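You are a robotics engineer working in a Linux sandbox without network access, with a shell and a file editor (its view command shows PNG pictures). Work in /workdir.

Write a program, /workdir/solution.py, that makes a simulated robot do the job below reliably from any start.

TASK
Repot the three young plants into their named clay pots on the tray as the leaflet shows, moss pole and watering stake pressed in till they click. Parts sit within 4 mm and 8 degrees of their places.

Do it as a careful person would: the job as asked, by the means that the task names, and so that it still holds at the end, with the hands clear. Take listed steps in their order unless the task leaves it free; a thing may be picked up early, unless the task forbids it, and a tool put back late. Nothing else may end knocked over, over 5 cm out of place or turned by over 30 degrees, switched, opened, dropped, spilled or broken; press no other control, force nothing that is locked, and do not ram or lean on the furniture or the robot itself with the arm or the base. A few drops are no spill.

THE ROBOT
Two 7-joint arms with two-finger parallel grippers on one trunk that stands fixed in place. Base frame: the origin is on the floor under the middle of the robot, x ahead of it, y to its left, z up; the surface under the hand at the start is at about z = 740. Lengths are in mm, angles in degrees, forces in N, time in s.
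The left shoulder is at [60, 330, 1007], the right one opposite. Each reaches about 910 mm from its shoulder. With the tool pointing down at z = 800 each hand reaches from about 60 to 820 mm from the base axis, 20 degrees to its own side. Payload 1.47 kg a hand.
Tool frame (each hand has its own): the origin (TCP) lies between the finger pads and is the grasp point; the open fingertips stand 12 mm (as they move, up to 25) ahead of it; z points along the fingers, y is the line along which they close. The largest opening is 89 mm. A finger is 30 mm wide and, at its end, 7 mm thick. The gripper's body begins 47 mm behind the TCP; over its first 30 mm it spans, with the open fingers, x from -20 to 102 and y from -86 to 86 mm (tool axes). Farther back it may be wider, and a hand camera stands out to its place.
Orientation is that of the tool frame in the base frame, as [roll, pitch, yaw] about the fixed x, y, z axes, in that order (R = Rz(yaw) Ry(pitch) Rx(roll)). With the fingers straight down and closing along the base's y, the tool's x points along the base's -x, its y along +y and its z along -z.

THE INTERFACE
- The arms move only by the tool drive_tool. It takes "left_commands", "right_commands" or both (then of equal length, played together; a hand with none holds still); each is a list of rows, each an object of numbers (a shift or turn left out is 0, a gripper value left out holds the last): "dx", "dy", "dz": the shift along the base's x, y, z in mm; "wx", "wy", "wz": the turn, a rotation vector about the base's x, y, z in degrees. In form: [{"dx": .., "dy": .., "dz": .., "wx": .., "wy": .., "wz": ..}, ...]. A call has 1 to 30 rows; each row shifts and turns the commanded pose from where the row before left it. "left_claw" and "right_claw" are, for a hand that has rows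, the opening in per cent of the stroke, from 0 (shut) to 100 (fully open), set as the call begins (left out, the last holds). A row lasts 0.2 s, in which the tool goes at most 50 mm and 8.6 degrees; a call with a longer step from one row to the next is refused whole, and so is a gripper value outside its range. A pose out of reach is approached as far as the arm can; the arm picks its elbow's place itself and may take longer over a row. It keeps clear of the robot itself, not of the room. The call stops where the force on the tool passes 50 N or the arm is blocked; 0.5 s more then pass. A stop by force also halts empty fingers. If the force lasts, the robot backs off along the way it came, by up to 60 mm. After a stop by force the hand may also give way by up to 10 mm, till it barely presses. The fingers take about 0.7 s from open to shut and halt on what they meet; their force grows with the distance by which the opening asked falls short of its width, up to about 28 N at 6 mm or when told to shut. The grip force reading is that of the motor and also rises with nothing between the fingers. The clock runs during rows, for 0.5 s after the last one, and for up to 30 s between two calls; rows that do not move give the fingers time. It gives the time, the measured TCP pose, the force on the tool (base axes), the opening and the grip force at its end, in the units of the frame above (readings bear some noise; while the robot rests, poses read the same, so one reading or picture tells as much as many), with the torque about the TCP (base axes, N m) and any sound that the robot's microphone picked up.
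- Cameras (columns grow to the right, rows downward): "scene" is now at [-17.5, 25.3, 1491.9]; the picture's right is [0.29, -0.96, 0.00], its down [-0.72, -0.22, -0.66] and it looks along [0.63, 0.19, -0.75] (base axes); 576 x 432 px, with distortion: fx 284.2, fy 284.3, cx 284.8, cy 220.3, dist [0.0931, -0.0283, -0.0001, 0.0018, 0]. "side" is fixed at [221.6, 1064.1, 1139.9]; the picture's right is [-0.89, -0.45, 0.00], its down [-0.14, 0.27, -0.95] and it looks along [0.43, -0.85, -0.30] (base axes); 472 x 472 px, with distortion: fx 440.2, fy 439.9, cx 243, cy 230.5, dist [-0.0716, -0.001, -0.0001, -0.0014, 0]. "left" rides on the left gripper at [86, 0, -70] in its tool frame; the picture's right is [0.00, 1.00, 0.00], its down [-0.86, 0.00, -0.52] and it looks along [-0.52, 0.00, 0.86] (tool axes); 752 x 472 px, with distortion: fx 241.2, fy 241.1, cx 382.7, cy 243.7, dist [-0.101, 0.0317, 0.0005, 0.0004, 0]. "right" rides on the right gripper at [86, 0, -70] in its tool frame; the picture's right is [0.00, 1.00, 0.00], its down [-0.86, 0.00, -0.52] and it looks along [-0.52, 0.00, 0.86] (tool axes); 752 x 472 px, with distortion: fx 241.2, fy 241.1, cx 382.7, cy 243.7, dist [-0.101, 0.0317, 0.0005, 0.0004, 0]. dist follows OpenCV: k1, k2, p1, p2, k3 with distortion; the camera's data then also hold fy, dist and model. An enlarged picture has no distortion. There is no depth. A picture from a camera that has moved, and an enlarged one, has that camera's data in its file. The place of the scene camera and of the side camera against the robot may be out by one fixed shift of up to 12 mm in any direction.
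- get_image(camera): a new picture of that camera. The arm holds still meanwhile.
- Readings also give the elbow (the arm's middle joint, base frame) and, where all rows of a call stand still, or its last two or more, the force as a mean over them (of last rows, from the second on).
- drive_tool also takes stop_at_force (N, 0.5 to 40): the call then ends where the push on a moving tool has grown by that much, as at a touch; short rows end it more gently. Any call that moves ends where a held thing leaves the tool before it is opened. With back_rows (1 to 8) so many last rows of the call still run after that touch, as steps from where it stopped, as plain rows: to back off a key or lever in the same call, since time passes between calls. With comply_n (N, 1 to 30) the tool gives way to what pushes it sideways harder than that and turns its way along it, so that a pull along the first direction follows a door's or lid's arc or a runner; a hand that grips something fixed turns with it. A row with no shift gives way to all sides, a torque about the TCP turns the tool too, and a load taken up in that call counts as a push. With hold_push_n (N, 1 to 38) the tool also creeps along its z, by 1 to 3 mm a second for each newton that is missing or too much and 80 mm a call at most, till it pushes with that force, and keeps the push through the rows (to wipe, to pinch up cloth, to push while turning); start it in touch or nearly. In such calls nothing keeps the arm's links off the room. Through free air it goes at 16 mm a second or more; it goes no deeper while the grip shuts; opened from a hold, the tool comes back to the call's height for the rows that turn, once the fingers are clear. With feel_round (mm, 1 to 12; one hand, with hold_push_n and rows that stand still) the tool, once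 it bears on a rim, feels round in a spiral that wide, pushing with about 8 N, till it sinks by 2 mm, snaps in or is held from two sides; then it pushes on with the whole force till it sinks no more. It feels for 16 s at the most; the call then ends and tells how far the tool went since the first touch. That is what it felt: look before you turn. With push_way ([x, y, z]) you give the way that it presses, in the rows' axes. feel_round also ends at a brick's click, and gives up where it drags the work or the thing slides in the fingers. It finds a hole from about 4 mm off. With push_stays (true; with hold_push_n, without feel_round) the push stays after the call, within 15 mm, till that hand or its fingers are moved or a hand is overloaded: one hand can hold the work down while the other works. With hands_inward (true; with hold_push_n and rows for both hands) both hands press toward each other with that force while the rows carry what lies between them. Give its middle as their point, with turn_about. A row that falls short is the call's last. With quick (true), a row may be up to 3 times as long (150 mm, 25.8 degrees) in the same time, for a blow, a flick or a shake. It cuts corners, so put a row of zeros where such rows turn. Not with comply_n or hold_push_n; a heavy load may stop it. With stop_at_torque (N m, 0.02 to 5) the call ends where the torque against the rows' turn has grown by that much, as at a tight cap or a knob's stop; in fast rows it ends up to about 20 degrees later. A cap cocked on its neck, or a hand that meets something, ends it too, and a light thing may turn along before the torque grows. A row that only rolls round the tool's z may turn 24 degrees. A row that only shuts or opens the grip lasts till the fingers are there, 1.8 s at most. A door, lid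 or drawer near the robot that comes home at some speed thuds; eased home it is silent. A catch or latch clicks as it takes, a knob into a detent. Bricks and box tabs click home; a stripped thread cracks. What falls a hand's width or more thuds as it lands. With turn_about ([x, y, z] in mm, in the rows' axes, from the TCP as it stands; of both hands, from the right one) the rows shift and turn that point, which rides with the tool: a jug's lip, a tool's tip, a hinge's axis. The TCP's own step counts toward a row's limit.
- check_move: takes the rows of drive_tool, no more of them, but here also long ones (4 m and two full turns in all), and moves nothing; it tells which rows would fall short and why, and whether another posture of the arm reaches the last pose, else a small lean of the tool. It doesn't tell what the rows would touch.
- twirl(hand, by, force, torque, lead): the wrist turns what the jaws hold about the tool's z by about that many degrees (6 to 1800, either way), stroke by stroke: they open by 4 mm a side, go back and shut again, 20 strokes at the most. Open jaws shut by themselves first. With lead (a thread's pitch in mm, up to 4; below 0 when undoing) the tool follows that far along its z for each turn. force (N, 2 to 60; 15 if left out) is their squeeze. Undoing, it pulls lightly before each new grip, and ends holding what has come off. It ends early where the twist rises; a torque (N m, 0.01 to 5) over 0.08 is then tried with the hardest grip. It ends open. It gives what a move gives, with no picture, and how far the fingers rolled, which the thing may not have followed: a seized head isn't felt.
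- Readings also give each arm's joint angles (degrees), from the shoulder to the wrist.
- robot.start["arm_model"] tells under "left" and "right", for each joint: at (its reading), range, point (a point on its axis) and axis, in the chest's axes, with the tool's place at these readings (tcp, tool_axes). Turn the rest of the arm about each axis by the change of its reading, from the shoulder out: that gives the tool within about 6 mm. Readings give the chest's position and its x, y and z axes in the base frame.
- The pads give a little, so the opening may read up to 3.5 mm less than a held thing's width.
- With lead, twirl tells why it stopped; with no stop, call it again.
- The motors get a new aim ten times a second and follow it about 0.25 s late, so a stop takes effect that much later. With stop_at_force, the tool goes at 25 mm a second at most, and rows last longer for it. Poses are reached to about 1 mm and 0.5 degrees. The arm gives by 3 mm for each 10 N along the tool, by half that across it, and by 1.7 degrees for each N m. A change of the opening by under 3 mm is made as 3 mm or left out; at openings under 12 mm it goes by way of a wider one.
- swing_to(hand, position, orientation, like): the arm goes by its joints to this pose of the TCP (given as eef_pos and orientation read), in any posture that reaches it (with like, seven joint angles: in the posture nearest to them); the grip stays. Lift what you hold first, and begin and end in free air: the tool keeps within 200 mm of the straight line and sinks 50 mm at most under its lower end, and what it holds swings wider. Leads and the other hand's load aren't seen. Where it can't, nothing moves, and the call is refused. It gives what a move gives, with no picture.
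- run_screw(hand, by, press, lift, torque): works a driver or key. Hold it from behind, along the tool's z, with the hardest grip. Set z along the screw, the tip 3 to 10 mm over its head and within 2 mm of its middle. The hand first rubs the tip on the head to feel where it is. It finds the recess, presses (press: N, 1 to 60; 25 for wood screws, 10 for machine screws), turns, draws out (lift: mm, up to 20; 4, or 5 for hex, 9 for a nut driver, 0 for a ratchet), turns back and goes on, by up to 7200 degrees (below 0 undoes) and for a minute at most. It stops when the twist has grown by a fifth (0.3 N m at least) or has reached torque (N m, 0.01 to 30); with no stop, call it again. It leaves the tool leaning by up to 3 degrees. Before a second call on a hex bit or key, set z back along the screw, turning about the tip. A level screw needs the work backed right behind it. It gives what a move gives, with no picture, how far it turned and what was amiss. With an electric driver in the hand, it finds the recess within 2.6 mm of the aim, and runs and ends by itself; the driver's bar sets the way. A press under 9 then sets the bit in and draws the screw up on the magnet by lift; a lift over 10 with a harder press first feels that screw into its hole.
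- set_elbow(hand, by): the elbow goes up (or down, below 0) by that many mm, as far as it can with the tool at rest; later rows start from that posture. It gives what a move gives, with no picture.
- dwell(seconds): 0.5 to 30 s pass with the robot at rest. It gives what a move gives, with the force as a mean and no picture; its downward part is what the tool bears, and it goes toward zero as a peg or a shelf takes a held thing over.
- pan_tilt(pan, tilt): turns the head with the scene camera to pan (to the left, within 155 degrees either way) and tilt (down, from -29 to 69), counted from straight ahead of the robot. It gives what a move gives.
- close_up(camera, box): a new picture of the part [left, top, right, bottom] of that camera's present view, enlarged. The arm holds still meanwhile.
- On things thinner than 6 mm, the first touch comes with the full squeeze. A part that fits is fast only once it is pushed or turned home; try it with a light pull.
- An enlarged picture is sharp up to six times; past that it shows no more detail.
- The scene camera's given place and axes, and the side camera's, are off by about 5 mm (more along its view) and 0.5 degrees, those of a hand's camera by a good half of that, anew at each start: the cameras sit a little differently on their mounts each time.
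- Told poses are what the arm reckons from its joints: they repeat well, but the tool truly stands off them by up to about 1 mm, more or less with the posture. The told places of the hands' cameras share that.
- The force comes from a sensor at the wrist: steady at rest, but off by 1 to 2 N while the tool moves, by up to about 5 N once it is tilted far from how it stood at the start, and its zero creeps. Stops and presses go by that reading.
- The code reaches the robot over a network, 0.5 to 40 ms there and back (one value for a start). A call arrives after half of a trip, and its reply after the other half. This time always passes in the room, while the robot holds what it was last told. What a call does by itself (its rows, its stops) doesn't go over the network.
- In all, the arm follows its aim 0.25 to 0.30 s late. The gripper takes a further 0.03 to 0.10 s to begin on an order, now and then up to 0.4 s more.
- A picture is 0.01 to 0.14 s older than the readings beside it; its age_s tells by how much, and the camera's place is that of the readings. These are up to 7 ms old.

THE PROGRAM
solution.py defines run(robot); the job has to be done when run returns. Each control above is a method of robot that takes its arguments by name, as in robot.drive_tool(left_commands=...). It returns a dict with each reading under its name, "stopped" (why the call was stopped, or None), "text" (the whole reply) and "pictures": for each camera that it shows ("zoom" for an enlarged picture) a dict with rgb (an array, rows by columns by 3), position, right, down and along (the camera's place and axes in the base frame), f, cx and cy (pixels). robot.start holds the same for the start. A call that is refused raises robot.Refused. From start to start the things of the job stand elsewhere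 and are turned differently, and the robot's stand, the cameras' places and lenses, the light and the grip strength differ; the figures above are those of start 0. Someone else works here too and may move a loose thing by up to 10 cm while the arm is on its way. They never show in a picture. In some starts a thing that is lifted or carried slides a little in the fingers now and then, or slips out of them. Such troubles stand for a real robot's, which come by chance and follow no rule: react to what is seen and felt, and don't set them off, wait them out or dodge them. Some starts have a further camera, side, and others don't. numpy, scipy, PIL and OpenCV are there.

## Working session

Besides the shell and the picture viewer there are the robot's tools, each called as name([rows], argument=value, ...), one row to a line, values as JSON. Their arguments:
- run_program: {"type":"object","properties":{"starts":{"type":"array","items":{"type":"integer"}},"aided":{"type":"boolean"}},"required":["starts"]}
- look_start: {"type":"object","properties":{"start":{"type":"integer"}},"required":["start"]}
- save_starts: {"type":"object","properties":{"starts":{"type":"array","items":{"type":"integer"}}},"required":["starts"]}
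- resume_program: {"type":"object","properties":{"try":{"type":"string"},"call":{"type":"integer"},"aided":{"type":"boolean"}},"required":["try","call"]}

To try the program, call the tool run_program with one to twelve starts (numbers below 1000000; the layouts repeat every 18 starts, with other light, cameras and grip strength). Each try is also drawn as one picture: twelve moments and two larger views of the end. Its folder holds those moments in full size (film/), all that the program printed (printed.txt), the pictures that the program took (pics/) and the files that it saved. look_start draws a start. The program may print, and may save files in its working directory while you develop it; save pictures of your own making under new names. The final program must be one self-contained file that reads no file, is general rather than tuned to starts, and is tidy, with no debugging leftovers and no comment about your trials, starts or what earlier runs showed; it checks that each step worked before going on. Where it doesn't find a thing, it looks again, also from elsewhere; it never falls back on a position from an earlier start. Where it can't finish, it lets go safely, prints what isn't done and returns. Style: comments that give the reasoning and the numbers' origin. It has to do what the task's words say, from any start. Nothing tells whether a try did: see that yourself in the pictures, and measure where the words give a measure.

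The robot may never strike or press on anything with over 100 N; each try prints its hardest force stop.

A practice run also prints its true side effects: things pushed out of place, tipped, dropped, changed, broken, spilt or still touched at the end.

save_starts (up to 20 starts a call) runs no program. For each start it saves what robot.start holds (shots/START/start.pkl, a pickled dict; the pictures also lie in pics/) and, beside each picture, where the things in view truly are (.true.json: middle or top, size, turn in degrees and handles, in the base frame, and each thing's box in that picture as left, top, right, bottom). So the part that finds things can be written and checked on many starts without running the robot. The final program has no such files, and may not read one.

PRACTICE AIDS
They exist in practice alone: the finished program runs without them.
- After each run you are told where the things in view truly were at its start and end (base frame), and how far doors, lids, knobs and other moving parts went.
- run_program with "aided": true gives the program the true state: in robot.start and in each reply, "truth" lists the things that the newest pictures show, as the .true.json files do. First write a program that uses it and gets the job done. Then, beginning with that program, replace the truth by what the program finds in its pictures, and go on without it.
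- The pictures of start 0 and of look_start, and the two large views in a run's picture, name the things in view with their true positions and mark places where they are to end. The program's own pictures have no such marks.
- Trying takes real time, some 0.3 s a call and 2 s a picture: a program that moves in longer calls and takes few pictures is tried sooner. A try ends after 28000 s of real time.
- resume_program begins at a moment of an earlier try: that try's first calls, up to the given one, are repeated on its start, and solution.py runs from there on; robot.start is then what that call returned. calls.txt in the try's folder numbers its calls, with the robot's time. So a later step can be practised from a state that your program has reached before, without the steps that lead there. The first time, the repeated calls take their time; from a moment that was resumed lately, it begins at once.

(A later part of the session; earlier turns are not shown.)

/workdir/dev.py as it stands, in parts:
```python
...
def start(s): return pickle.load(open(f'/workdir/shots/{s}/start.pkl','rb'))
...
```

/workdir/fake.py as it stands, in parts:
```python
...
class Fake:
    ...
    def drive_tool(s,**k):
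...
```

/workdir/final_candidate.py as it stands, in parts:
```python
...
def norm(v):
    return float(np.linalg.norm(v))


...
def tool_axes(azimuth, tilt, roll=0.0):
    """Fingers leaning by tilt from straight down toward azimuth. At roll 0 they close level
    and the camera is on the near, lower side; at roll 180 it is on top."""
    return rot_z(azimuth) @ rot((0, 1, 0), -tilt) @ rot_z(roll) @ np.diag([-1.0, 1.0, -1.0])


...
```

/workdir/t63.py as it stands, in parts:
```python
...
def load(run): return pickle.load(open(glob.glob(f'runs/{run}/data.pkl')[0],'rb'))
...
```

```bash
cd /workdir && cat src/78_eyes.py && sed -n 1,75p src/70_plans.py && sed -n 88,153p src/74_finding.py
```

```text
class Eyes:
    """Takes the pictures, and keeps the model of the bench true to them."""

    # Where the hands look down from, as (hand, x, y); the second round only where something is missing.
    POSTS = (((0, 500, 450), (0, 500, 130), (1, 540, -150)), ((0, 450, 620), (0, 640, 290), (1, 640, 20), (1, 480, -330)))

    def __init__(self, job):
        self.job, self.robot, self.bench = job, job.robot, job.bench
        self.mounts = {hand: true_mount(job.state["pictures"][hand.name]) for hand in job.hands}
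        self.faint, self.unread = set(), set()

    @staticmethod
    def picture(reply):
        return next(iter(reply["pictures"].values()))

    def look(self, hand, load=None):
        """A new picture, with its camera placed in the base frame and in the tool's."""
        picture = self.picture(self.robot.get_image(camera=hand.name))
        mount, balls = self.mounts[hand], hand_balls(round(hand.opening))
        others = placed(inverse(hand.tool), screens_of(self.bench.things, load))[0]
        return View(picture, hand.tool @ mount, placed(hand.tool, balls)[0]), View(picture, mount, np.vstack([balls, others]))

    def survey(self):
        survey = Survey(self.bench, [])
        for posts in self.POSTS:
            for k, x, y in posts:
                hand = self.job.hands[k]
                # Leaning by 24 degrees, the hand has its camera look nearly straight down.
                self.job.lead(hand, hand.kinematics.postures(pose((x, y, 1150), tool_axes(0, 24, 180)))[0])
                hand.set_claw(Hand.STROKE)
                survey.views.append(self.look(hand)[0])
            missing = survey.missing()
            if not missing:
                break
        moved = {thing for thing in self.bench.things if thing.T is not survey.old[thing]}
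        self.faint -= moved
        self.unread |= moved & set(self.bench.pots)
        if missing:
            raise Trouble("not to be found: " + ", ".join(thing.name for thing in missing))
        # In their pots the plants stand apart, and their yaws show best from overhead. A cane goes round with its plant.
        for plant in self.bench.plants:
            if self.bench.is_home(plant, 15, 180):
                cane, plant.T = self.bench.cane_in(plant), upright(*plant.at, yaw_of(survey.seen[plant]))
                if cane:
                    cane.T = self.bench.home(cane)[1]

    def doubt_label(self, thing):
        """A plant that did not go in smoothly may have turned its pot."""
        if thing in self.bench.plants:
            self.unread.add(self.bench.home(thing)[0])

    def read_labels(self):
        """The head sees the collars from the side. Its place is known less well, so each pot is sought anew in its picture."""
        pots = [pot for pot in self.bench.pots if pot in self.unread]
        if not pots:
            return
        self.job.park_both()
        self.job.state = self.robot.pan_tilt(pan=12, tilt=48)
        whole = View(self.picture(self.robot.get_image(camera="scene")))
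        size = np.array(whole.tone.shape[1::-1])
        for pot in pots:
            middle = pot.at + Pot.HEIGHT / 2 * UP
            half = size * max(75 / whole.scale(middle) / size[1], 1 / 12)
            centre = np.clip(whole.pixels(middle), half, size - half)
            box = [int(edge) for edge in (*centre - half, *centre + half)]
            view = View(self.picture(self.robot.close_up(camera="scene", box=box)))
            fix = locate([view], pot, pot.T, self.bench.things, 42)
            if fix.match > 0.4:
                view.place = shifted(view.place, pot.at - fix.T[:3, 3])
                pot.T = upright(*pot.at, label_yaw(view, pot, self.bench.things))
                self.unread.remove(pot)

    def check(self, view, thing, span, enough, doubt=0.0):
        """Looks for a standing part round its last place, and corrects that: fully where enough edge points are in sight.
        A picture may err by 2.5 mm; the share doubt of that much is not believed. Gives the number of those points
        if the part is there, minus that if it is gone, and 0 if the picture doesn't tell."""
        fix = locate([view], thing, thing.T, self.bench.things, span, 3 if thing is self.bench.tray else 10)
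        if fix.count < 25 or fix.match < thing.sure:
            return -fix.count * (fix.count >= 25 and fix.match < 0.7 * thing.sure)
        if isinstance(thing, Cane) and fix.count < 100 and norm((view.eye - thing.at)[:2]) > 80:
            # Seen from the side with its foot hidden, its distance is a guess.
            return fix.count
        yaw, depth = slots([view], fix.T) if isinstance(thing, Disc) else (0, 0)
        seen = upright(*fix.T[:3, 3], yaw) if depth > 0.02 else fix.T
        change = np.linalg.norm(apply(seen, thing.cloud) - thing.points(), axis=1).mean()
        share = min((fix.count - 20) / (enough - 20), 1) * (1 - doubt * 2.5 / max(change, 2.5))
        thing.T = Leg(thing.T, seen, True).at([share])[0]
        return fix.count

    def first_alarm(self, thing):
        """An alarm is raised once. If the survey then finds the part where it was, it is merely hard to see from close by."""
        first = thing not in self.faint
        self.faint.add(thing)
        return first

    def miss(self, thing):
        if self.first_alarm(thing):
            raise Trouble(f"the {thing.name} is not where it was")

    def find(self, hand, thing, span):
        if self.check(self.look(hand)[0], thing, span, 30) < 0:
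            self.miss(thing)

    def seek(self, hand, move):
        """A part that has slipped is looked for under the hand, so that the hand's way out can lead round it."""
        thing, view = move.thing, self.look(hand)[0]
        below = upright(*thing.at[:2], BENCH, yaw_of(thing.T))
        places = ((below, 70), (move.source, 15), (shifted(move.target, -thing.drop * move.final * UP), 15))
        fix = max((locate([view], thing, T, self.bench.things, span, 40) for T, span in places), key=merit)
        seen = is_disc([view], fix) if isinstance(thing, Disc) else fix.match > thing.sure
        thing.T = fix.T if seen else below

    def is_perched(self, hand, pot):
        """A pot that has landed on the edge of its ring leans by 6 degrees, with its foot 4 mm aside and as much higher."""
        def fitted(T):
            for reaches in ((5, 3, 2), (2, 1.5)):
                T, share = fit_outline(sights_of([view], pot, T, self.bench.things), T, (4, 4, 0.5, 0.3, 0.3, 0), reaches)
            return Fix(T, share, None)

        view, seated = self.look(hand)[0], upright(*self.bench.home(pot)[1][:3, 3], yaw_of(pot.T))
        fixes = [fitted(nudged(seated, np.r_[4 * (way + UP), 6.3 * np.cross(way, UP)], seated[:3, 3])) for way in ring(1, 0, 8)]
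        best = max(fixes, key=lambda fix: fix.match)
        perched = best.match > max(fitted(seated).match + 0.1, pot.sure)
        pot.T = best.T if perched else pot.T
        return perched

    def has_slid(self, hand, thing):
        """Whether a part that was just lifted sits so badly that it had better be taken anew."""
        fix = track(self.look(hand, thing)[1], thing, hand.hold)
        if fix.count < 25 or fix.match > thing.sure and norm((fix.T - hand.hold)[:3, 3]) < 13:
            return False
        return self.first_alarm(thing)

    def watch(self, hand, holder):
        """Looks how the load sits in the fingers, and where its holder is. The load may hide most of that; then the tray
        vouches for it."""
        view, inner = self.look(hand, hand.load)
        fix = track(inner, hand.load, hand.hold)
        if isinstance(hand.load, Plant) and fix.count >= 25 and fix.match < 0.7 * hand.load.sure:
            hand.report_slide()
        if fix.match > hand.load.sure and fix.count >= 25:
            slid = norm((fix.T - hand.hold)[:3, 3]) > hand.load.noise or norm(turn_between(fix.T, hand.hold)) > 3
            # Of a change that may be mere noise, each picture adds a third of the shift between the pads.
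            hand.hold = fix.T if slid else shifted(hand.hold, (fix.T @ inverse(hand.hold))[:3, 3] / 3)
            hand.load.T = hand.tool @ hand.hold
        if holder is not None:
            evidence = self.check(view, holder, 12, 60, 0.25 if holder is self.bench.tray else 0.5)
            if -80 < evidence <= 0 and holder is not self.bench.tray:
                support = self.check(view, self.bench.tray, 12, 60, 1.0)
                evidence = support if support > 0 else evidence + support
            if evidence < -35:
                self.miss(holder)


# ---------------------------------------------------------------- choosing a grip

class Bench:
    """The parts as last seen, and the fixed things round them."""

    def __init__(self):
        self.tray, self.pack, self.block, self.leaflet = Tray(), Pack(), Block(), Leaflet()
        self.pots = [Pot("terracotta pot", 25), Pot("cream pot", 29), Pot("slate pot", 33)]
        self.discs = [Disc(f"drain disc for the {pot.name}") for pot in self.pots]
        self.plants = make_plants()
        self.canes = [Cane("moss pole", [(12.15, 35), (12.15, 222)], 205.0),
                      Cane("watering stake", [(8.25, 32), (8.25, 76), (14.1, 94), (14.1, 124)], 70.0)]
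        self.things = [self.tray, self.pack, self.block, *self.pots, *self.discs, *self.plants, *self.canes, self.leaflet]
        # The robot's columns and mast with the margin that it keeps, the fence, and the neighbours' kits.
        self.fixed = [lathe([(90, 740), (90, 1090), (0, 1090)], (60, y), 14) for y in (330, -330)] + [
            lathe([(70, 740), (70, 1550)], (-60, 0), 14), sheet((945, -900, BENCH), (0, 1800, 0), (0, 0, 700), 15),
            sheet((835, -370, BENCH), (0, -400, 0), (110, 0, 270), 12), slab((665, -425), 330, 230, 25),
            slab((665, -690), 330, 300, 150), slab((620, 940), 440, 300, 150)]

    def space(self, without=(), extra=()):
        parts = [thing.points() for thing in self.things if thing.T is not None and thing not in without]
        return Space(self.fixed + parts + list(extra), BENCH)

    def home(self, thing):
        """The part that takes the thing, and the thing's pose in it, as the leaflet shows."""
        if thing in self.pots:
            return self.tray, self.tray.ring(self.pots.index(thing) - 1)
        if thing in self.canes:
            plant = self.plants[2 * self.canes.index(thing)]
            return plant, plant.T @ pose((*Plant.SOCKET, Plant.SEAT))
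        pot = self.pots[(self.discs + self.plants).index(thing) % 3]
        height = Pot.FLOOR + Disc.THICK * (thing in self.plants)
        return pot, upright(*pot.at + height * UP, yaw_of(self.tray.T) + 110 * (thing is self.plants[2]))

    def due(self, thing):
        """The thing's pose if all the parts under it sat exactly in their places."""
        holder, place = self.home(thing)
        if holder in self.plants:
            return self.due(holder) @ inverse(holder.T) @ place
        return shifted(place, (self.due(holder) - holder.T)[:3, 3]) if holder in self.pots else place

    def is_home(self, thing, distance=8.0, angle=12.0):
        """A disc's or cane's yaw is set as it is put in, and not judged afterward."""
        if any(part.T is None for part in (thing, self.tray, *self.pots, *(self.plants if thing in self.canes else ()))):
            return False
        return norm(thing.at - self.home(thing)[1][:3, 3]) < distance and (len(thing.turns) > 2 or abs(self.skew(thing)) <= angle)

    def skew(self, thing):
        return wrap(yaw_of(thing.T) - yaw_of(self.home(thing)[1]), 360 / len(thing.turns))

    def cane_in(self, plant):
        return next((cane for cane in self.canes if self.is_home(cane) and self.home(cane)[0] is plant), None)


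class Move:
    """One part carried by one hand: the tool's pose in the part's frame, where the part is taken and set down,
    and the ways (in the tool's frame) by which the open hand comes and leaves. A final move takes it home."""

    def __init__(self, hand, thing, k, source, target, way_in, way_out):
        self.hand, self.thing, self.k, self.source, self.target = hand, thing, k, source, target
        self.grip, self.width, _ = (column[k] for column in thing.grip_table())
        self.gape, self.release = np.minimum(self.width + np.array(thing.slack), Hand.STROKE)
        self.way_in, self.way_out, self.descent, self.final = way_in, way_out, None, True
        self.pick = (hand, k, source.tobytes())

    def pick_poses(self):
        grasp = self.source @ self.grip
        return [grasp @ pose(self.way_in), grasp, shifted(grasp, self.thing.lift_at(self.source) * UP)]

    def put_poses(self):
        seat = self.target @ self.grip
        return [shifted(seat, self.thing.lift_at(self.target) * UP), seat, seat @ pose(self.way_out)]

    for view in views:
        points = apply(T, wall[~facing(apply(inverse(T), view.eye), wall, -0.1), :3])
        tones += list(view.colours(view.pixels(points[view.shows(points)])) @ WARM)
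    return np.median(tones) if tones else 0.0


def slots(views, T):
    """A disc's twelve dark slots as a wave round its top: the yaw nearest to that of T, and the depth in the clearest view."""
    points = np.vstack([ring(radius, Disc.THICK, 120) for radius in (16, 18, 20, 22)])
    wave, sums = np.exp(12j * np.arctan2(points[:, 1], points[:, 0])), [0j]
    for view in views:
        seen = view.shows(apply(T, points))
        if seen.sum() > 100:
            light = view.colours(view.pixels(apply(T, points[seen]))) @ LIGHT
            sums.append(np.mean((np.median(light) - light).clip(-0.3, 0.5) * wave[seen]))
    return yaw_of(T) + np.degrees(np.angle(sum(sums))) / 12, np.abs(sums).max()


def is_disc(views, fix):
    """By outline and slots together, as a soft picture shows little of the slots. More is asked for in a pot,
    whose bare floor has a disc's outline too."""
    return fix.match > 0.6 and fix.match + 20 * slots(views, fix.T)[1] > (1.28 if fix.T[2, 3] > BENCH + 3 else 1.0)


def label_yaw(view, pot, others):
    """A pot's yaw (0 to 180) from the print on its collar: there the colour changes sharply from degree to degree."""
    aside = np.arange(-74.0, 75)
    angles = bearing(view.eye - pot.at) + aside
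    points = pot.at + np.array([[54.4 * heading(angle) + z * UP for angle in angles] for z in (89, 90.5, 92, 93.5)])
    colours = view.colours(view.pixels(points))
    # Toward the pot's sides the letters crowd together and blur: less change is asked for there, and it counts for less.
    frontal = np.cos(np.radians(aside)) ** 2
    change = np.linalg.norm(np.gradient(colours, axis=1), axis=-1).mean(0) / (0.04 + 0.12 * frontal)
    seen = frontal * view.shows(points[1], screens_of(others, pot))
    printed = np.minimum(ndimage.grey_closing(change, 5), 1) * seen
    # With the letters closed over, the paper is a band that is bluer than any of the pots; it ends 41 degrees from its middle.
    paper = ndimage.grey_closing(colours[..., 2], (1, 9)).mean(0)
    rise = np.clip(ndimage.correlate1d(paper, [-1, -1, 0, 1, 1]) / 0.6, -1, 1) * ndimage.minimum_filter1d(seen, 5)
    yaws = np.arange(180.0)
    off_middle = wrap(angles - yaws[:, None] - 90, 180)
    ends = -np.sign(off_middle) * (np.abs(np.abs(off_middle) - 41) < 1.5)
    score = (np.abs(off_middle) < pot.lettering) @ (printed - 0.45 * seen) + 3 * ends @ rise
    return yaws[ndimage.gaussian_filter1d(score, 1.5, mode="wrap").argmax()]


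def track(view, thing, hold):
    """The held thing's pose in the tool's frame, in which the view is given too. It may have slid along the pads
    or swivelled between them, a plant held by stub and stalk by up to 16 degrees. A cane's lean shows only at its lower end."""
    def fitted(slide, turn):
        T = nudged(hold, np.r_[slide, turn].astype(float), np.zeros(3))
        T, _ = fit_outline(sights, T, (5, 1, 5, swivel, swivel, swivel), (5.0, 3.0, 1.5), np.zeros(3))
        return Fix(T, match(sights, T), len(sights[0][1]))

    def worth(fix):
        return fix.match - 0.004 * norm(fix.T[:3, 3] - hold[:3, 3])

    sights, still = sights_of([view], thing, hold, held=True), np.zeros(3)
    swivel = 0.2 if thing.round and np.sum(sights[0][1][:, 2] < 45) < 10 else thing.swivel
    slides = [still, (0, 0, 6), (0, 0, -6), (6, 0, 0), (-6, 0, 0), *np.outer((-12, -19, -26), hold[:3, 2])]
    turns = [*3 * np.eye(3), *-3 * np.eye(3), *[(0, turn, 0) for turn in (-6, -4.5, -1.5, 1.5, 4.5, 6)]] if swivel > 1 else []
    best = max([fitted(slide, still) for slide in slides] + [fitted(still, turn) for turn in turns], key=worth)
    if isinstance(thing, Plant) and best.match < 0.5:
        turns = product((-7, 0, 7), (-15, -10, -5, 0, 5, 10, 15), (-6, 0, 6))
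        best = max([best] + [fitted(*change) for change in product((still, -12 * hold[:3, 2]), turns)], key=worth)
    sights = sights_of([view], thing, best.T, held=True)
    return Fix(*fit_outline(sights, best.T, (2, 0.5, 2, *[swivel / 2] * 3), (2.0, 1.2), np.zeros(3)), best.count)
```

```bash
cd /workdir && cat src/65_hands.py; cat build.sh; cat log_tail.py; ls; ls runs | wc -l; ls runs/*/data.pkl | wc -l
```

```text
# ---------------------------------------------------------------- moving a hand

class Trouble(Exception):
    """A step did not go as it should."""


class Hand:
    STROKE = 88.8

    def __init__(self, rig, name, side):
        self.rig, self.name, self.side = rig, name, side
        self.kinematics = Kinematics(rig.state["arm_model"][name], np.array(rig.state["chest position"]))
        self.gape = self.STROKE
        # The part in the fingers, its pose in the tool's frame, and the pose to back out to from round a part.
        self.load, self.hold, self.exit = None, None, None
        self.clicked, self.slipped = False, False
        # Beside the bench, where the arm hides nothing from the head and is out of the other's way.
        self.rest = pose((220, 800 * side, 1130), tool_axes(65 * side, 20, 90 * side))

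    def reading(self, key):
        return np.array(self.rig.state[f"{self.name}_{key}"], float)

    @property
    def tool(self):
        return pose(self.reading("eef_pos"), Rotation.from_euler("xyz", self.reading("orientation"), degrees=True).as_matrix())

    @property
    def angles(self):
        return self.reading("joint angles")

    @property
    def opening(self):
        return float(self.reading("opening"))

    @property
    def at_rest(self):
        return norm(self.tool[:3, 3] - self.rest[:3, 3]) < 20

    def balls(self):
        if self.load is None:
            return hand_balls(self.gape)
        return np.vstack([hand_balls(round(self.opening)), placed(self.hold, self.load.balls)[0]])

    def call(self, rows, **options):
        self.rig.state = self.rig.robot.drive_tool(**{self.name + "_commands": rows}, **options)
        self.clicked |= any(line.startswith("heard") and "snap" in line for line in self.rig.state["text"].splitlines())
        if self.load is not None:
            self.load.T = self.tool @ self.hold
            # Even a stalk reads over 2 mm.
            if self.opening < 1:
                name, self.load, self.slipped = self.load.name, None, True
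                raise Trouble(f"the {name} slipped out of the fingers")
            if self.opening < 12 and isinstance(self.load, Plant) and not self.slipped:
                self.report_slide()
        return self.rig.state["stopped"]

    def report_slide(self):
        """A plant that has slid off its stub hangs by the stalks, about 35 mm lower."""
        self.hold, self.slipped = self.hold @ pose(-35 * UP), True
        self.load.T = self.tool @ self.hold
        raise Trouble(f"the {self.load.name} slid down in the fingers")

    def drive(self, tools, **options):
        """Through the poses, one a row, and one row at rest. Gives why it was stopped, or None."""
        tools = [self.tool, *tools]
        rows = [dict(zip(("dx", "dy", "dz", "wx", "wy", "wz"), np.r_[b[:3, 3] - a[:3, 3], turn_between(a, b)].tolist()))
                for a, b in zip(tools, tools[1:])] + [{}]
        for part in np.array_split(np.array(rows), (len(rows) + 29) // 30):
            stopped = self.call(list(part), **options)
            if stopped:
                return stopped
        return None

    def follow(self, legs, pace=(44.0, 7.8), **options):
        stopped = self.drive([tool for leg in legs for tool in leg.paced(*pace)], **options)
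        if stopped:
            raise Trouble(f"the {self.name} arm was stopped: {stopped}")
        if norm(self.tool[:3, 3] - legs[-1].end[:3, 3]) > 8 or norm(turn_between(self.tool, legs[-1].end)) > 4:
            raise Trouble(f"the {self.name} arm fell short")

    def glide(self, goal, pace=(22.0, 5.0), **options):
        self.follow([Leg(self.tool, goal)], pace, **options)

    def settle(self, goal, within=0.5):
        """A move ends up to 1.5 mm off; a second, short one takes that out."""
        for _ in range(2):
            if norm(self.tool[:3, 3] - goal[:3, 3]) > within or norm(turn_between(self.tool, goal)) > within / 2:
                self.glide(goal)

    def feel(self, goal, force, step=5.0):
        """Straight toward goal till the push grows by force. True if something was touched."""
        if self.drive(Leg(self.tool, goal).steps(step, 2.0), stop_at_force=force):
            return True
        # Against less force the springy arm just stays behind its aim, which then has to be taken back.
        lag = (goal - self.tool)[:3, 3]
        if norm(lag) > 3.5:
            self.drive(Leg(self.tool, shifted(self.tool, -lag)).steps())
        return norm(lag) > 3.5

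    def claw(self, gape):
        return {self.name + "_claw": float(np.clip(100 * gape / self.STROKE, 0, 100))}

    def set_claw(self, gape):
        self.gape = gape
        self.call([{}], **self.claw(gape))

    def swing(self, angles):
        goal = self.kinematics.chain(angles)[0]
        orientation = Rotation.from_matrix(goal[:3, :3]).as_euler("xyz", degrees=True)
        self.rig.state = self.rig.robot.swing_to(hand=self.name, position=goal[:3, 3].tolist(),
                                                 orientation=orientation.tolist(), like=np.array(angles).tolist())
        if self.rig.state["stopped"]:
            raise Trouble(f"the {self.name} arm was stopped: {self.rig.state['stopped']}")
#!/bin/bash
cd /workdir; cat $(ls src/[0-9]*.py | grep -v '0\.py$') "$@" > solution.py; python3 -m py_compile solution.py; wc -l solution.py


import pickle, time, traceback
def lean_of(T): return np.degrees(np.arccos(np.clip(T[2, 2], -1, 1)))
LOG=[]; CALLS=[]; OUT=open('log.txt','w')
def say(*a): print(*a,file=OUT,flush=True)
NAMES=['tray','pack','block','terracotta w','cream w','slate w','disc','disc','disc','monstera','money','ear','pole','stake']
class Spy:
    def __init__(s,r): s.r=r; s.start=r.start; s.Refused=r.Refused; s.truth=r.start.get('truth'); s.job=None
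    def __getattr__(s,n):
        def f(**k):
            r=getattr(s.r,n)(**k); s.truth=r.get('truth'); j=s.job
            CALLS.append(dict(name=n,args={a:b for a,b in k.items() if 'commands' not in a},hand=[a[0] for a in k if 'commands' in a],**{a:b for a,b in r.items() if a not in('pictures','truth')}))
            if n in('get_image','close_up'):
                LOG.append(dict(tag=TAG[0],cam=k['camera'],call=len(CALLS),thing=j.move and j.bench.things.index(j.move.thing),pic=list(r['pictures'].values())[0],truth=r.get('truth') or [],state={a:b for a,b in j.state.items() if a not in('pictures','truth')},belief=[t.T for t in j.bench.things],load=[(h.load and j.bench.things.index(h.load),h.hold,h.gape) for h in j.hands]))
            h=[l for l in r['text'].split('\n') if l.startswith('heard')]
            if h: say('   HEARD',h,len(CALLS))
            if r.get('stopped') and 'as was asked' not in r['stopped']: say('   STOP',len(CALLS),r['stopped'][:150])
            return r
        return f
TAG=['']
def true_pose(thing):
    j=SPY.job; k=j.bench.things.index(thing)
    c=[t for t in SPY.truth or [] if k<14 and NAMES[k] in t['name'] and 'cedar' not in t['name']]
    if not c or thing.T is None: return ''
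    t=min(c,key=lambda t:norm(np.array(t['centre'][:2])-thing.at[:2]))
    T=upright(*t['centre'][:2],t['foot_top_z'][0],t['yaw'])@pose((0,9.2*isinstance(thing,Plant),0))
    per=360/len(thing.turns) if k>2 else 180
    return 'err %s y%d%s'%((thing.at-T[:3,3]).round().astype(int),round(wrap(yaw_of(thing.T)-t['yaw'],per)) if k<12 else 0,' TILT %s'%t['tilt'] if t['tilt']>1 else '')
def wrapm(cls,name,before=None,after=None):
    g=getattr(cls,name); static=isinstance(cls.__dict__[name],staticmethod)
    def f(*a,**k):
        c=before(*a,**k) if before else None
        r=g(*a,**k)
        if after: after(r,c,*a,**k)
        return r
    setattr(cls,name,staticmethod(f) if static else f)
def tag(t): return lambda *a,**k:TAG.__setitem__(0,t)
def head(): return 'c%d t%d'%(len(CALLS),SPY.job.state['t'])
def pk(j,m):
    g=m.grip; say('---',m.thing.name,m.hand.name,'az %d tilt %d %s'%(bearing(g[:3,2]),180-lean_of(g),'t' if g[2,0]>0 else ''),'final' if m.final else 'STOPOVER %s'%m.target[:2,3],head())
wrapm(Job,'grasp',pk)
wrapm(Job,'straighten',lambda j,p:say('### straighten',p.name,round(j.bench.skew(p),1),true_pose(p)),lambda r,c,j,p:say('### after',round(j.bench.skew(p),1)))
wrapm(Job,'pick',None,lambda r,c,j,m:say('  lifted',head(),'op',m.hand.opening,'gf',m.hand.reading('grasp_force')))
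wrapm(Eyes,'find',lambda e,h,t,s:TAG.__setitem__(0,{15:'entry',6:'grasp',10:'out'}[s]))
wrapm(Eyes,'watch',lambda e,h,o:(TAG.__setitem__(0,'near'),h.hold)[1],lambda r,c,e,h,o:say('    load m %.2f'%LAST[0].match,('SLID %s %s'%((h.hold-c)[:3,3].round(1),turn_between(c,h.hold).round(1))) if norm((h.hold-c)[:3,3])>1.5 or norm(turn_between(c,h.hold))>.1 else '',true_pose(h.load)))
_track=track
def track(v,t,h):
    f=_track(v,t,h); LAST[:]=[f,h]; return f
LAST=[]
wrapm(Eyes,'has_slid',tag('lift'),lambda r,c,e,h,t:say('    lift p%d'%(len(LOG)-1),'SLID!' if r else '','m %.2f/%d'%(LAST[0].match,LAST[0].count),(LAST[0].T-LAST[1])[:3,3].round(1),turn_between(LAST[1],LAST[0].T).round(0)))
wrapm(Eyes,'check',lambda e,v,t,*a:t.T,lambda r,c,e,v,t,*a:say('   ',TAG[0],'p%d'%(len(LOG)-1),t.name[:12],'ev',r,'moved',(t.T-c)[:2,3].round(1),'y%.0f'%wrap(yaw_of(t.T)-yaw_of(c)),true_pose(t)))
wrapm(Eyes,'survey',lambda e:(TAG.__setitem__(0,'over'),say('=== survey',head())),lambda r,c,e:say('  ',head(),'open',[e.bench.things.index(t) for t in e.job.open_parts()],'skew',[round(float(e.bench.skew(p)),1) for p in e.bench.plants],[true_pose(p) for p in e.bench.plants],[t.at[:2].round().astype(int).tolist() for t in e.bench.things]))
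wrapm(Eyes,'read_labels',lambda e:(TAG.__setitem__(0,'label'),[p.T for p in e.bench.pots],len(e.unread))[1:],lambda r,c,e:c[1] and say('=== labels',head(),[round(wrap(yaw_of(p.T)-yaw_of(T),180)) for p,T in zip(e.bench.pots,c[0])],[round(wrap(yaw_of(p.T)-yaw_of(e.bench.tray.T),180)) for p in e.bench.pots],'unread',len(e.unread)))
def fl(r,c,h,goal,force,step=5.):
    if r or step<=3: say('    feel',force,'stop' if r else 'free','short',(h.tool-goal)[:3,3].round(1),'F',h.reading('contact_force'),'c%d'%len(CALLS))
wrapm(Hand,'feel',None,fl)
_ti=Trouble.__init__
def ti(s,*a): _ti(s,*a); say('!!! TROUBLE',*a,head())
Trouble.__init__=ti
_ji=Job.__init__
def ji(s,r): SPY.job=s; _ji(s,r)
Job.__init__=ji
_run=run
def run(robot):
    global SPY
    SPY=Spy(robot)
    try: _run(SPY)
    except Exception: traceback.print_exc(file=OUT); print(traceback.format_exc()[-400:])
    say('END',head(),'cpu',round(time.process_time()))
    pickle.dump(dict(start=robot.start,data=LOG,calls=CALLS),open('data.pkl','wb')); OUT.close()
__pycache__
a.png
a10.png
a11.png
a9.png
b.png
ba.py
build.sh
c.png
cal.pkl
calfit.py
canes.pkl
carry_tail.py
carve.py
carved.pkl
cl.py
collect_tail.py
creep.pkl
creep_tail.py
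d.png
data.py
dev.py
discs0.pkl
discs1.pkl
dist.py
e1.py
e10.py
e11.py
e12.py
e13.py
e14.py
e15.py
e16.py
e17.py
e18.py
e19.py
e2.py
e20.py
e3.py
e4.py
e5.py
e6.py
e7.py
e8.py
e9.py
ed.py
exp_tail.py
fake.py
fault2_tail.py
fault3_tail.py
fault_tail.py
final_candidate.py
finals.pkl
grip.py
hist.py
j53.py
j55.py
kin0.py
lab_tail.py
lay.py
lib0.py
lie_028_start1.pkl
lie_028_start28.pkl
lie_029_start30.pkl
lie_029_start32.pkl
lie_tail.py
load0.pkl
load1.pkl
log_tail.py
m0.png
m1.png
m1.py
m2.png
m2.py
marg.py
marg10.py
marg11.py
marg12.py
marg13.py
marg2.py
marg3.py
marg4.py
marg5.py
marg6.py
marg7.py
marg8.py
marg9.py
marg9b.py
mont.py
moves.py
near0.pkl
near1.pkl
o1
o10.txt
o10a.txt
o10a_old.txt
o10b.txt
o10b_old.txt
o11.txt
o2
o9.txt
old_routes.py
pics
potload0.pkl
potload1.pkl
prof.py
r6.txt
r89a.txt
r89b.txt
rect.py
rectv.py
runs
sh.py
shots
showc.py
solution.py
src
src_old1
src_old10
src_old11
src_old12
src_old2
src_old3
src_old4
src_old5
src_old6
src_old7
src_old8
src_old9
start0
summ.py
survey_tail.py
t1.py
t10.py
t11.py
t12.py
t13.py
t14.py
t15.py
t16.py
t17.py
t18.py
t19.py
t2.py
t20.py
t21.py
t22.py
t23.py
t24.py
t25.py
t26.py
t27.py
t28.py
t29.py
t3.py
t30.py
t31.py
t32.py
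t33.py
t34.py
t35.py
t36.py
t37.py
t38.py
t39.py
t4.py
t40.py
t41.py
t42.py
t43.py
t44.py
t45.py
t46.py
t47.py
t48.py
t49.py
t5.py
t50.py
t51.py
t52.py
t53.py
t54.py
t55.py
t56.py
t57.py
t58.py
t59.py
t6.py
t60.py
t61.py
t62.py
t63.py
t64.py
t65.py
t66.py
t67.py
t68.py
t69.py
t7.py
t70.py
t71.py
t72.py
t73.py
t74.py
t75.py
t76.py
t77.py
t78.py
t79.py
t8.py
t80.py
t81.py
t82.py
t83.py
t84.py
t85.py
t86.py
t87.py
t88.py
t89.py
t9.py
t90.py
t91.py
t92.py
t93.py
t94.py
t_kin.py
tile.py
tri.py
tri2.py
truth_tail.py
twist_tail.py
192
130
```

```bash
cd /workdir && cat > t95.py <<'E'
import pickle,glob,numpy as np
out=[]
for f in sorted(glob.glob('runs/*/data.pkl')):
    try: D=pickle.load(open(f,'rb'))
    except Exception: continue
    if not isinstance(D,dict) or 'data' not in D: continue
    T=[d for d in D['data'] if d.get('truth')]
    if len(T)<30: continue
    res={}
    for i,d in enumerate(D['data']):
        tr=d.get('truth') or []
        for p in tr:
            if 'windowsill pot' in p['name']:
                for q in tr:
                    if 'disc' in q['name'] and abs(q['centre'][2]-764)<3 and np.linalg.norm(np.subtract(q['centre'],p['centre'])[:2])<20:
                        res.setdefault(p['name'][:2],[]).append((i,np.subtract(q['centre'],p['centre'])[:2],q['centre']))
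    print(f[5:-9],' | '.join('%s first %s last %s'%(k,v[0][1].round(1),v[-1][1].round(1)) for k,v in res.items()))
    out+=[(f,k,v) for k,v in res.items()]
pickle.dump(out,open('discoff.pkl','wb'))
e=np.array([v[-1][1] for _,_,v in out]); n=np.linalg.norm(e,axis=1)
print(len(e),e.mean(0),e.std(0),np.sort(n)[-15:].round(2), np.histogram(n,np.arange(0,5.1,.5))[0])
print(out[-1][2][-1])
E
time python t95.py
```

```text
010_start2 te first [1. 1.] last [1. 1.] | cr first [ 0. -1.] last [ 0. -1.] | sl first [0. 2.] last [1. 1.]
017_start2 te first [1. 1.] last [1. 1.]
019_start2 te first [1. 1.] last [1. 1.]
020_start2 te first [1. 1.] last [1. 1.] | cr first [ 0. -1.] last [ 0. -1.] | sl first [0. 2.] last [0. 2.]
023_start0 te first [0. 0.] last [1. 1.] | cr first [0. 1.] last [0. 1.] | sl first [ 0. -1.] last [1. 0.]
023_start3 te first [3. 3.] last [3. 1.] | cr first [0. 0.] last [0. 0.] | sl first [ 1. -1.] last [ 2. -3.]
023_start5 te first [1. 0.] last [1. 0.] | cr first [0. 0.] last [0. 0.] | sl first [-1.  0.] last [-2.  0.]
025_start1 te first [2. 0.] last [2. 0.] | cr first [1. 0.] last [ 2. -1.] | sl first [ 2. -1.] last [2. 0.]
027_start1 te first [1. 1.] last [-1.  3.] | cr first [2. 1.] last [-2. -2.] | sl first [2. 0.] last [0. 3.]
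027_start14 te first [1. 0.] last [-1.  2.] | cr first [0. 3.] last [0. 2.] | sl first [1. 1.] last [2. 2.]
027_start28 te first [1. 0.] last [ 1. -1.] | cr first [0. 0.] last [0. 0.] | sl first [0. 1.] last [0. 1.]
027_start6 te first [1. 0.] last [0. 1.] | cr first [0. 1.] last [0. 1.] | sl first [1. 0.] last [1. 0.]
028_start1 te first [2. 0.] last [-3.  0.] | cr first [-1.  0.] last [-3. -2.] | sl first [1. 0.] last [0. 3.]
028_start28 te first [ 0. -1.] last [ 1. -1.] | cr first [-1.  0.] last [-1.  0.] | sl first [-1.  0.] last [-1.  0.]
028_start29 te first [-1.  0.] last [-2. -1.] | cr first [ 1. -1.] last [1. 0.] | sl first [2. 0.] last [ 1. -2.]
028_start6 te first [0. 0.] last [1. 1.] | cr first [2. 0.] last [0. 3.] | sl first [2. 1.] last [2. 1.]
029_start28 te first [-1.  0.] last [-1.  0.] | cr first [2. 0.] last [2. 0.] | sl first [ 1. -1.] last [1. 0.]
029_start30 te first [ 1. -1.] last [ 1. -1.] | cr first [-1. -1.] last [-1. -1.] | sl first [0. 1.] last [-1.  1.]
029_start31 te first [1. 0.] last [0. 0.] | cr first [ 1. -1.] last [ 1. -1.] | sl first [ 0. -1.] last [0. 1.]
029_start32 te first [1. 0.] last [1. 0.] | cr first [1. 1.] last [1. 1.] | sl first [1. 1.] last [2. 1.]
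029_start33 te first [ 0. -1.] last [-2.  0.] | cr first [0. 0.] last [0. 0.] | sl first [2. 0.] last [2. 0.]
029_start34 te first [1. 0.] last [1. 0.] | cr first [-1.  0.] last [-1.  0.] | sl first [-1.  1.] last [-1.  3.]
029_start35 te first [2. 0.] last [ 1. -1.] | cr first [1. 1.] last [1. 0.] | sl first [0. 1.] last [0. 3.]
029_start37 te first [2. 0.] last [0. 1.] | cr first [1. 0.] last [2. 0.] | sl first [-1.  1.] last [0. 2.]
030_start2 te first [1. 1.] last [1. 0.] | cr first [2. 0.] last [2. 0.] | sl first [0. 1.] last [1. 0.]
030_start4 te first [1. 1.] last [-2. -3.] | cr first [0. 1.] last [-1.  1.] | sl first [1. 0.] last [0. 1.]
030_start7 te first [0. 0.] last [0. 0.] | cr first [ 1. -2.] last [ 1. -2.] | sl first [2. 0.] last [2. 0.]
030_start8 te first [2. 1.] last [2. 1.] | cr first [1. 1.] last [1. 1.] | sl first [ 2. -1.] last [2. 0.]
031_start2 
031_start4 
032_start4 
033_start30 te first [1. 1.] last [1. 1.] | cr first [4. 0.] last [4. 0.] | sl first [ 2. -1.] last [ 3. -1.]
033_start32 te first [2. 1.] last [3. 1.] | cr first [1. 0.] last [1. 0.] | sl first [1. 4.] last [2. 3.]
033_start38 te first [3. 0.] last [ 3. -1.] | cr first [ 2. -1.] last [ 2. -1.] | sl first [0. 0.] last [0. 0.]
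033_start39 te first [1. 1.] last [2. 1.] | cr first [ 1. -2.] last [ 1. -2.] | sl first [0. 0.] last [1. 0.]
033_start40 te first [0. 0.] last [0. 1.] | cr first [0. 3.] last [0. 3.] | sl first [ 1. -1.] last [ 1. -1.]
033_start41 te first [0. 0.] last [ 0. -2.] | cr first [0. 2.] last [-1.  2.] | sl first [0. 0.] last [-1.  0.]
033_start42 te first [1. 1.] last [1. 1.] | cr first [1. 0.] last [-4.  1.]
033_start43 te first [0. 0.] last [1. 0.] | cr first [ 1. -1.] last [-2. -1.] | sl first [ 1. -1.] last [ 0. -1.]
040_start42 te first [ 1. -1.] last [1. 0.] | cr first [ 0. -1.] last [ 0. -1.] | sl first [1. 1.] last [2. 0.]
040_start44 te first [1. 1.] last [ 0. -2.] | cr first [-1.  0.] last [0. 0.] | sl first [ 0. -1.] last [ 1. -2.]
040_start45 te first [0. 1.] last [0. 0.] | cr first [ 0. -2.] last [ 0. -2.] | sl first [1. 0.] last [1. 0.]
040_start47 te first [1. 0.] last [1. 0.] | cr first [3. 1.] last [3. 0.] | sl first [ 0. -1.] last [ 0. -1.]
040_start48 te first [0. 0.] last [0. 0.] | cr first [0. 2.] last [0. 2.] | sl first [1. 0.] last [1. 0.]
040_start49 te first [0. 0.] last [0. 0.] | cr first [ 2. -2.] last [ 2. -2.] | sl first [1. 0.] last [ 0. -1.]
040_start50 te first [0. 0.] last [-2.  1.] | cr first [1. 0.] last [1. 1.] | sl first [0. 1.] last [0. 2.]
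040_start51 te first [0. 0.] last [-2.  0.] | cr first [0. 0.] last [0. 0.] | sl first [ 2. -1.] last [ 2. -1.]
040_start52 te first [ 0. -1.] last [1. 0.] | cr first [0. 0.] last [ 0. -1.] | sl first [0. 1.] last [0. 2.]
040_start53 te first [-1.  2.] last [1. 1.] | cr first [0. 0.] last [0. 0.] | sl first [0. 0.] last [0. 1.]
040_start54 te first [0. 0.] last [ 0. -1.] | cr first [0. 0.] last [0. 0.] | sl first [ 1. -1.] last [1. 0.]
041_start46 te first [1. 1.] last [1. 1.] | cr first [1. 0.] last [1. 0.] | sl first [1. 1.] last [0. 1.]
041_start55 te first [1. 1.] last [1. 1.] | cr first [ 2. -1.] last [ 2. -1.] | sl first [0. 0.] last [1. 0.]
041_start56 te first [-1.  1.] last [-3.  0.] | cr first [-1.  1.] last [-1.  1.] | sl first [1. 1.] last [1. 1.]
041_start57 te first [2. 0.] last [ 1. -2.] | cr first [1. 1.] last [0. 1.] | sl first [-1.  0.] last [-2. -2.]
041_start58 te first [2. 3.] last [2. 3.] | cr first [2. 0.] last [1. 0.] | sl first [2. 0.] last [1. 1.]
041_start59 te first [1. 0.] last [ 1. -1.] | cr first [ 1. -1.] last [1. 0.] | sl first [0. 0.] last [0. 1.]
041_start60 te first [-1.  0.] last [-2.  0.] | cr first [ 0. -1.] last [-1. -1.] | sl first [ 1. -1.] last [ 2. -1.]
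041_start61 te first [2. 0.] last [2. 0.] | cr first [ 0. -1.] last [ 0. -1.] | sl first [2. 0.] last [1. 1.]
041_start62 te first [1. 0.] last [ 0. -1.] | cr first [1. 0.] last [1. 0.] | sl first [2. 0.] last [ 1. -1.]
041_start63 te first [0. 0.] last [1. 0.] | cr first [1. 0.] last [1. 0.] | sl first [1. 0.] last [1. 0.]
041_start64 te first [ 1. -1.] last [ 2. -1.] | cr first [2. 0.] last [1. 0.] | sl first [0. 1.] last [0. 1.]
041_start65 te first [ 1. -1.] last [ 2. -1.] | cr first [2. 0.] last [2. 0.] | sl first [1. 1.] last [0. 2.]
043_start66 te first [1. 0.] last [2. 0.] | cr first [-1.  0.] last [-1.  0.] | sl first [1. 0.] last [1. 0.]
043_start67 te first [ 1. -1.] last [ 0. -1.] | cr first [0. 0.] last [-1.  0.] | sl first [2. 0.] last [ 2. -1.]
043_start68 te first [1. 2.] last [0. 3.] | cr first [1. 0.] last [1. 0.] | sl first [0. 1.] last [1. 1.]
043_start69 te first [-1.  0.] last [ 0. -1.] | cr first [-1.  1.] last [0. 1.] | sl first [ 0. -1.] last [1. 0.]
043_start70 te first [ 0. -1.] last [ 0. -1.] | cr first [ 0. -1.] last [ 0. -1.] | sl first [0. 0.] last [ 0. -1.]
043_start71 te first [-1.  0.] last [-1. -1.] | cr first [1. 0.] last [1. 0.] | sl first [ 0. -1.] last [ 0. -1.]
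043_start72 te first [-2.  1.] last [-2.  1.] | cr first [ 0. -1.] last [ 1. -1.] | sl first [0. 0.] last [ 1. -1.]
043_start73 te first [0. 0.] last [0. 0.] | cr first [2. 0.] last [ 2. -1.] | sl first [0. 1.] last [1. 1.]
043_start74 te first [0. 0.] last [0. 0.] | cr first [-1.  1.] last [-1.  1.] | sl first [ 1. -1.] last [ 1. -1.]
043_start75 te first [2. 1.] last [2. 1.] | cr first [-1.  0.] last [0. 0.] | sl first [0. 0.] last [0. 0.]
043_start76 te first [ 1. -1.] last [2. 0.] | cr first [0. 2.] last [0. 2.] | sl first [1. 0.] last [1. 0.]
043_start77 te first [ 0. -1.] last [ 1. -1.] | cr first [2. 0.] last [2. 0.] | sl first [0. 0.] last [ 1. -1.]
045_start78 te first [ 0. -1.] last [ 0. -1.] | cr first [ 0. -2.] last [ 0. -1.] | sl first [ 0. -1.] last [0. 0.]
045_start81 te first [ 1. -1.] last [ 1. -2.] | cr first [ 2. -1.] last [ 2. -1.] | sl first [2. 0.] last [ 3. -1.]
045_start82 te first [0. 0.] last [-1.  0.] | cr first [-1.  0.] last [-2.  1.] | sl first [ 1. -1.] last [1. 0.]
045_start86 te first [0. 0.] last [0. 0.] | cr first [1. 0.] last [1. 0.] | sl first [0. 1.] last [1. 1.]
046_start78 
047_start100 te first [1. 0.] last [1. 0.] | cr first [2. 1.] last [2. 0.] | sl first [0. 0.] last [0. 0.]
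047_start101 te first [ 1. -1.] last [-2.  1.] | cr first [0. 1.] last [0. 0.] | sl first [ 0. -1.] last [ 0. -1.]
047_start90 te first [ 2. -1.] last [ 1. -3.] | cr first [2. 0.] last [3. 0.] | sl first [ 2. -1.] last [2. 0.]
047_start91 te first [0. 0.] last [-3.  1.] | cr first [0. 0.] last [-1.  0.] | sl first [0. 1.] last [1. 2.]
047_start92 te first [-1. -1.] last [-3.  1.] | cr first [ 0. -1.] last [ 1. -1.] | sl first [0. 1.] last [0. 1.]
047_start93 te first [-1.  0.] last [-1.  0.] | cr first [-1. -1.] last [-1. -1.] | sl first [0. 1.] last [0. 1.]
047_start94 te first [ 1. -1.] last [ 1. -1.] | cr first [ 1. -1.] last [0. 0.] | sl first [ 1. -1.] last [ 1. -2.]
047_start95 te first [0. 0.] last [0. 0.] | cr first [0. 0.] last [0. 1.] | sl first [1. 0.] last [1. 0.]
047_start96 te first [0. 0.] last [ 0. -2.] | cr first [ 1. -1.] last [ 0. -1.] | sl first [-1.  1.] last [0. 0.]
047_start97 te first [ 2. -3.] last [ 2. -3.] | cr first [1. 1.] last [1. 1.] | sl first [ 0. -1.] last [ 0. -1.]
047_start98 te first [-1.  1.] last [-1.  1.] | cr first [2. 0.] last [3. 0.] | sl first [ 0. -1.] last [0. 0.]
047_start99 te first [ 0. -2.] last [-2.  2.] | cr first [1. 0.] last [1. 0.] | sl first [0. 0.] last [0. 0.]
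048_start102 te first [ 1. -3.] last [ 1. -2.] | cr first [ 2. -1.] last [ 2. -1.] | sl first [-1.  0.] last [0. 1.]
048_start103 te first [0. 1.] last [0. 0.] | cr first [1. 0.] last [1. 0.] | sl first [-1.  0.] last [-1.  1.]
048_start104 te first [0. 0.] last [-2.  1.] | cr first [-1.  0.] last [-3.  1.] | sl first [ 0. -1.] last [ 0. -1.]
048_start105 te first [ 0. -1.] last [ 1. -1.] | cr first [2. 0.] last [2. 0.] | sl first [ 1. -1.] last [ 1. -1.]
050_start114 te first [-1.  0.] last [-1.  0.] | cr first [-1.  0.] last [-1.  0.]
050_start117 te first [1. 1.] last [2. 2.] | cr first [1. 1.] last [0. 1.] | sl first [0. 1.] last [-1.  3.]
051_start109 
052_start109 
052_start112 
052_start117 
054_start119 te first [-1. -1.] last [-1. -1.] | cr first [0. 0.] last [0. 0.] | sl first [-1.  2.] last [-1.  3.]
054_start124 te first [-1.  0.] last [0. 0.] | cr first [1. 0.] last [1. 0.] | sl first [0. 1.] last [ 1. -1.]
279 [0.41935484 0.07885305] [1.26708466 1.17663214] [3.16 3.16 3.16 3.16 3.16 3.16 3.16 3.61 3.61 3.61 3.61 3.61 3.61 4.
 4.12] [ 30   0 144   0  67   6  24   6   2   0]
(112, array([ 1., -1.]), [730.0, -46.0, 764.0])
real	0m8.174s
user	0m2.514s
sys	0m3.176s
```

```bash
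cd /workdir && tail -3 runs/055_start133/calls.txt && tail -3 runs/055_start138/calls.txt && python - <<'E'
import pickle
D=pickle.load(open('runs/054_start119/data.pkl','rb'))
for t in D['data'][-2]['truth']:
    if 'disc' in t['name'] or 'pot' in t['name'] or 'money' in t['name']: print(t)
E
cat > measure_tail.py <<'E'


class Relay:
    def __init__(s, r): s.r, s.start, s.Refused = r, r.start, r.Refused
    def __getattr__(s, n): return getattr(s.r, n)

def run(robot):
    import pickle
    first = pickle.load(open('/workdir/shots/0/start.pkl', 'rb')) if False else None
    def show(tag, r):
        print(tag, [(t['name'][:6], t['centre'][:2], t.get('box')) for t in r.get('truth') or [] if 'disc' in t['name'] or 'windowsill pot' in t['name']])
    print(sorted(robot.start.keys()))
    show('start', robot.start)
    for pan, tilt in ((12, 42), (0, 45), (20, 40)):
        robot.pan_tilt(pan=pan, tilt=tilt)
        show('scene', robot.get_image(camera='scene'))
E
cat truth_tail.py | head -30; grep -n "resume\|robot.start" exp_tail.py lie_tail.py | head
```

```text
398 751.4 s drive_tool
399 751.4 s get_image
400 764.1 s swing_to
350 652.6 s drive_tool
351 652.6 s get_image
352 668.2 s swing_to
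{'name': 'terracotta windowsill pot', 'centre': [737.0, 209.0, 794.0], 'size': [110.0, 110.0, 101.0], 'yaw': 90.0, 'tilt': 0, 'foot_top_z': [744.0, 845.0]}
{'name': 'drain disc', 'centre': [736.0, 208.0, 764.0], 'size': [56.0, 56.0, 31.0], 'yaw': 178.0, 'tilt': 0, 'foot_top_z': [749.0, 780.0]}
{'name': 'cream windowsill pot', 'centre': [732.0, 72.0, 794.0], 'size': [110.0, 110.0, 101.0], 'yaw': -93.0, 'tilt': 0, 'foot_top_z': [744.0, 845.0]}
{'name': 'drain disc', 'centre': [732.0, 72.0, 764.0], 'size': [56.0, 56.0, 31.0], 'yaw': 146.0, 'tilt': 0, 'foot_top_z': [749.0, 780.0]}
{'name': 'young money tree', 'centre': [723.0, 73.0, 865.0], 'size': [104.0, 102.0, 217.0], 'yaw': -94.0, 'tilt': 0, 'foot_top_z': [757.0, 974.0]}
{'name': 'slate windowsill pot', 'centre': [727.0, -62.0, 794.0], 'size': [110.0, 110.0, 101.0], 'yaw': 90.0, 'tilt': 0, 'foot_top_z': [744.0, 845.0]}
{'name': 'drain disc', 'centre': [726.0, -59.0, 764.0], 'size': [56.0, 56.0, 31.0], 'yaw': 59.0, 'tilt': 0, 'foot_top_z': [749.0, 780.0]}

import pickle, time, traceback
def fill(b,tr):
    g=lambda n:[t for t in tr if n in t['name']]
    P=lambda t,yaw=None:upright(*t['centre'][:2],t['foot_top_z'][0],t['yaw'] if yaw is None else yaw)
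    t=g('tray')[0]; b.tray.T=P(t,wrap(t['yaw']+90,180)-90)
    for p in b.pots: p.T=P(g(p.name.split()[0]+' windowsill')[0])
    for d,p in zip(b.discs,b.pots): d.T=p.T@pose((0,0,5))
    for d,t in zip(b.discs,g('disc')): d.T=P(t)
    for p in b.plants: p.T=P(g(p.name)[0])@pose((0,9.2,0))
    b.pack.T=P(g('pack')[0],wrap(g('pack')[0]['yaw']+90,180)) if g('pack') else b.pack.T if b.pack.T is not None else upright(*b.plants[1].at[:2],740,yaw_of(b.plants[1].T))
    b.pole.T=P(g('pole')[0]); b.stake.T=P(g('stake')[0]); b.block.T=upright(*(b.pole.at+b.stake.at)[:2]/2,740,bearing(b.pole.at-b.stake.at))
LOG=[]; CALLS=[]; OUT=open('log.txt','w')
def say(*a): print(*a,file=OUT,flush=True)
class Spy:
    def __init__(s,r): s.r=r; s.start=r.start; s.Refused=r.Refused; s.truth=r.start.get('truth')
    def __getattr__(s,n):
        def f(**k):
            r=getattr(s.r,n)(**k); s.truth=r.get('truth')
            CALLS.append(dict(name=n,args={a:b for a,b in k.items() if 'commands' not in a},hand=[a[0] for a in k if 'commands' in a],**{a:b for a,b in r.items() if a not in('pictures',)}))
            h=[l for l in r['text'].split('\n') if l.startswith('heard')]
            if h: say('  HEARD',h,len(CALLS))
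            return r
        return f
class Eyes:
    def __init__(s,job): s.job=job
    def shot(s,tag,cam,thing=None,box=None):
        j=s.job; r=j.robot.get_image(camera=cam) if box is None else j.robot.close_up(camera=cam,box=box)
        LOG.append(dict(tag=tag,cam=cam,call=len(CALLS),thing=thing and j.bench.things.index(thing),pic=list(r['pictures'].values())[0],truth=r.get('truth'),state={k:v for k,v in j.state.items() if k not in('pictures','truth')},belief=[t.T for t in j.bench.things],load=[(h.load and j.bench.things.index(h.load),h.hold,h.gape) for h in j.hands]))
        return r['truth']
exp_tail.py:54:    pickle.dump(dict(start=robot.start,data=LOG),open('data.pkl','wb')); OUT.close()
```

```bash
cd /workdir && cat > measure_tail.py <<'E'


def run(robot):
    def show(tag, r):
        print(tag, [(t['name'][:6], t['centre'], t['tilt']) for t in r.get('truth') or [] if 'disc' in t['name'] or 'terracotta w' in t['name']])
    o = Rotation.from_matrix(tool_axes(0, 24, 180)).as_euler("xyz", degrees=True).tolist()
    robot.swing_to(hand='left', position=[500, 230, 1170], orientation=o)
    show('a', robot.get_image(camera='left'))
    for dx, dy in ((40, 0), (40, 0), (0, 40), (0, -40), (0, -40), (30, 0)):
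        robot.drive_tool(left_commands=[dict(dx=dx, dy=dy), {}])
        show('b', robot.get_image(camera='left'))
E
./build.sh measure_tail.py
```

```text
2299 solution.py
```

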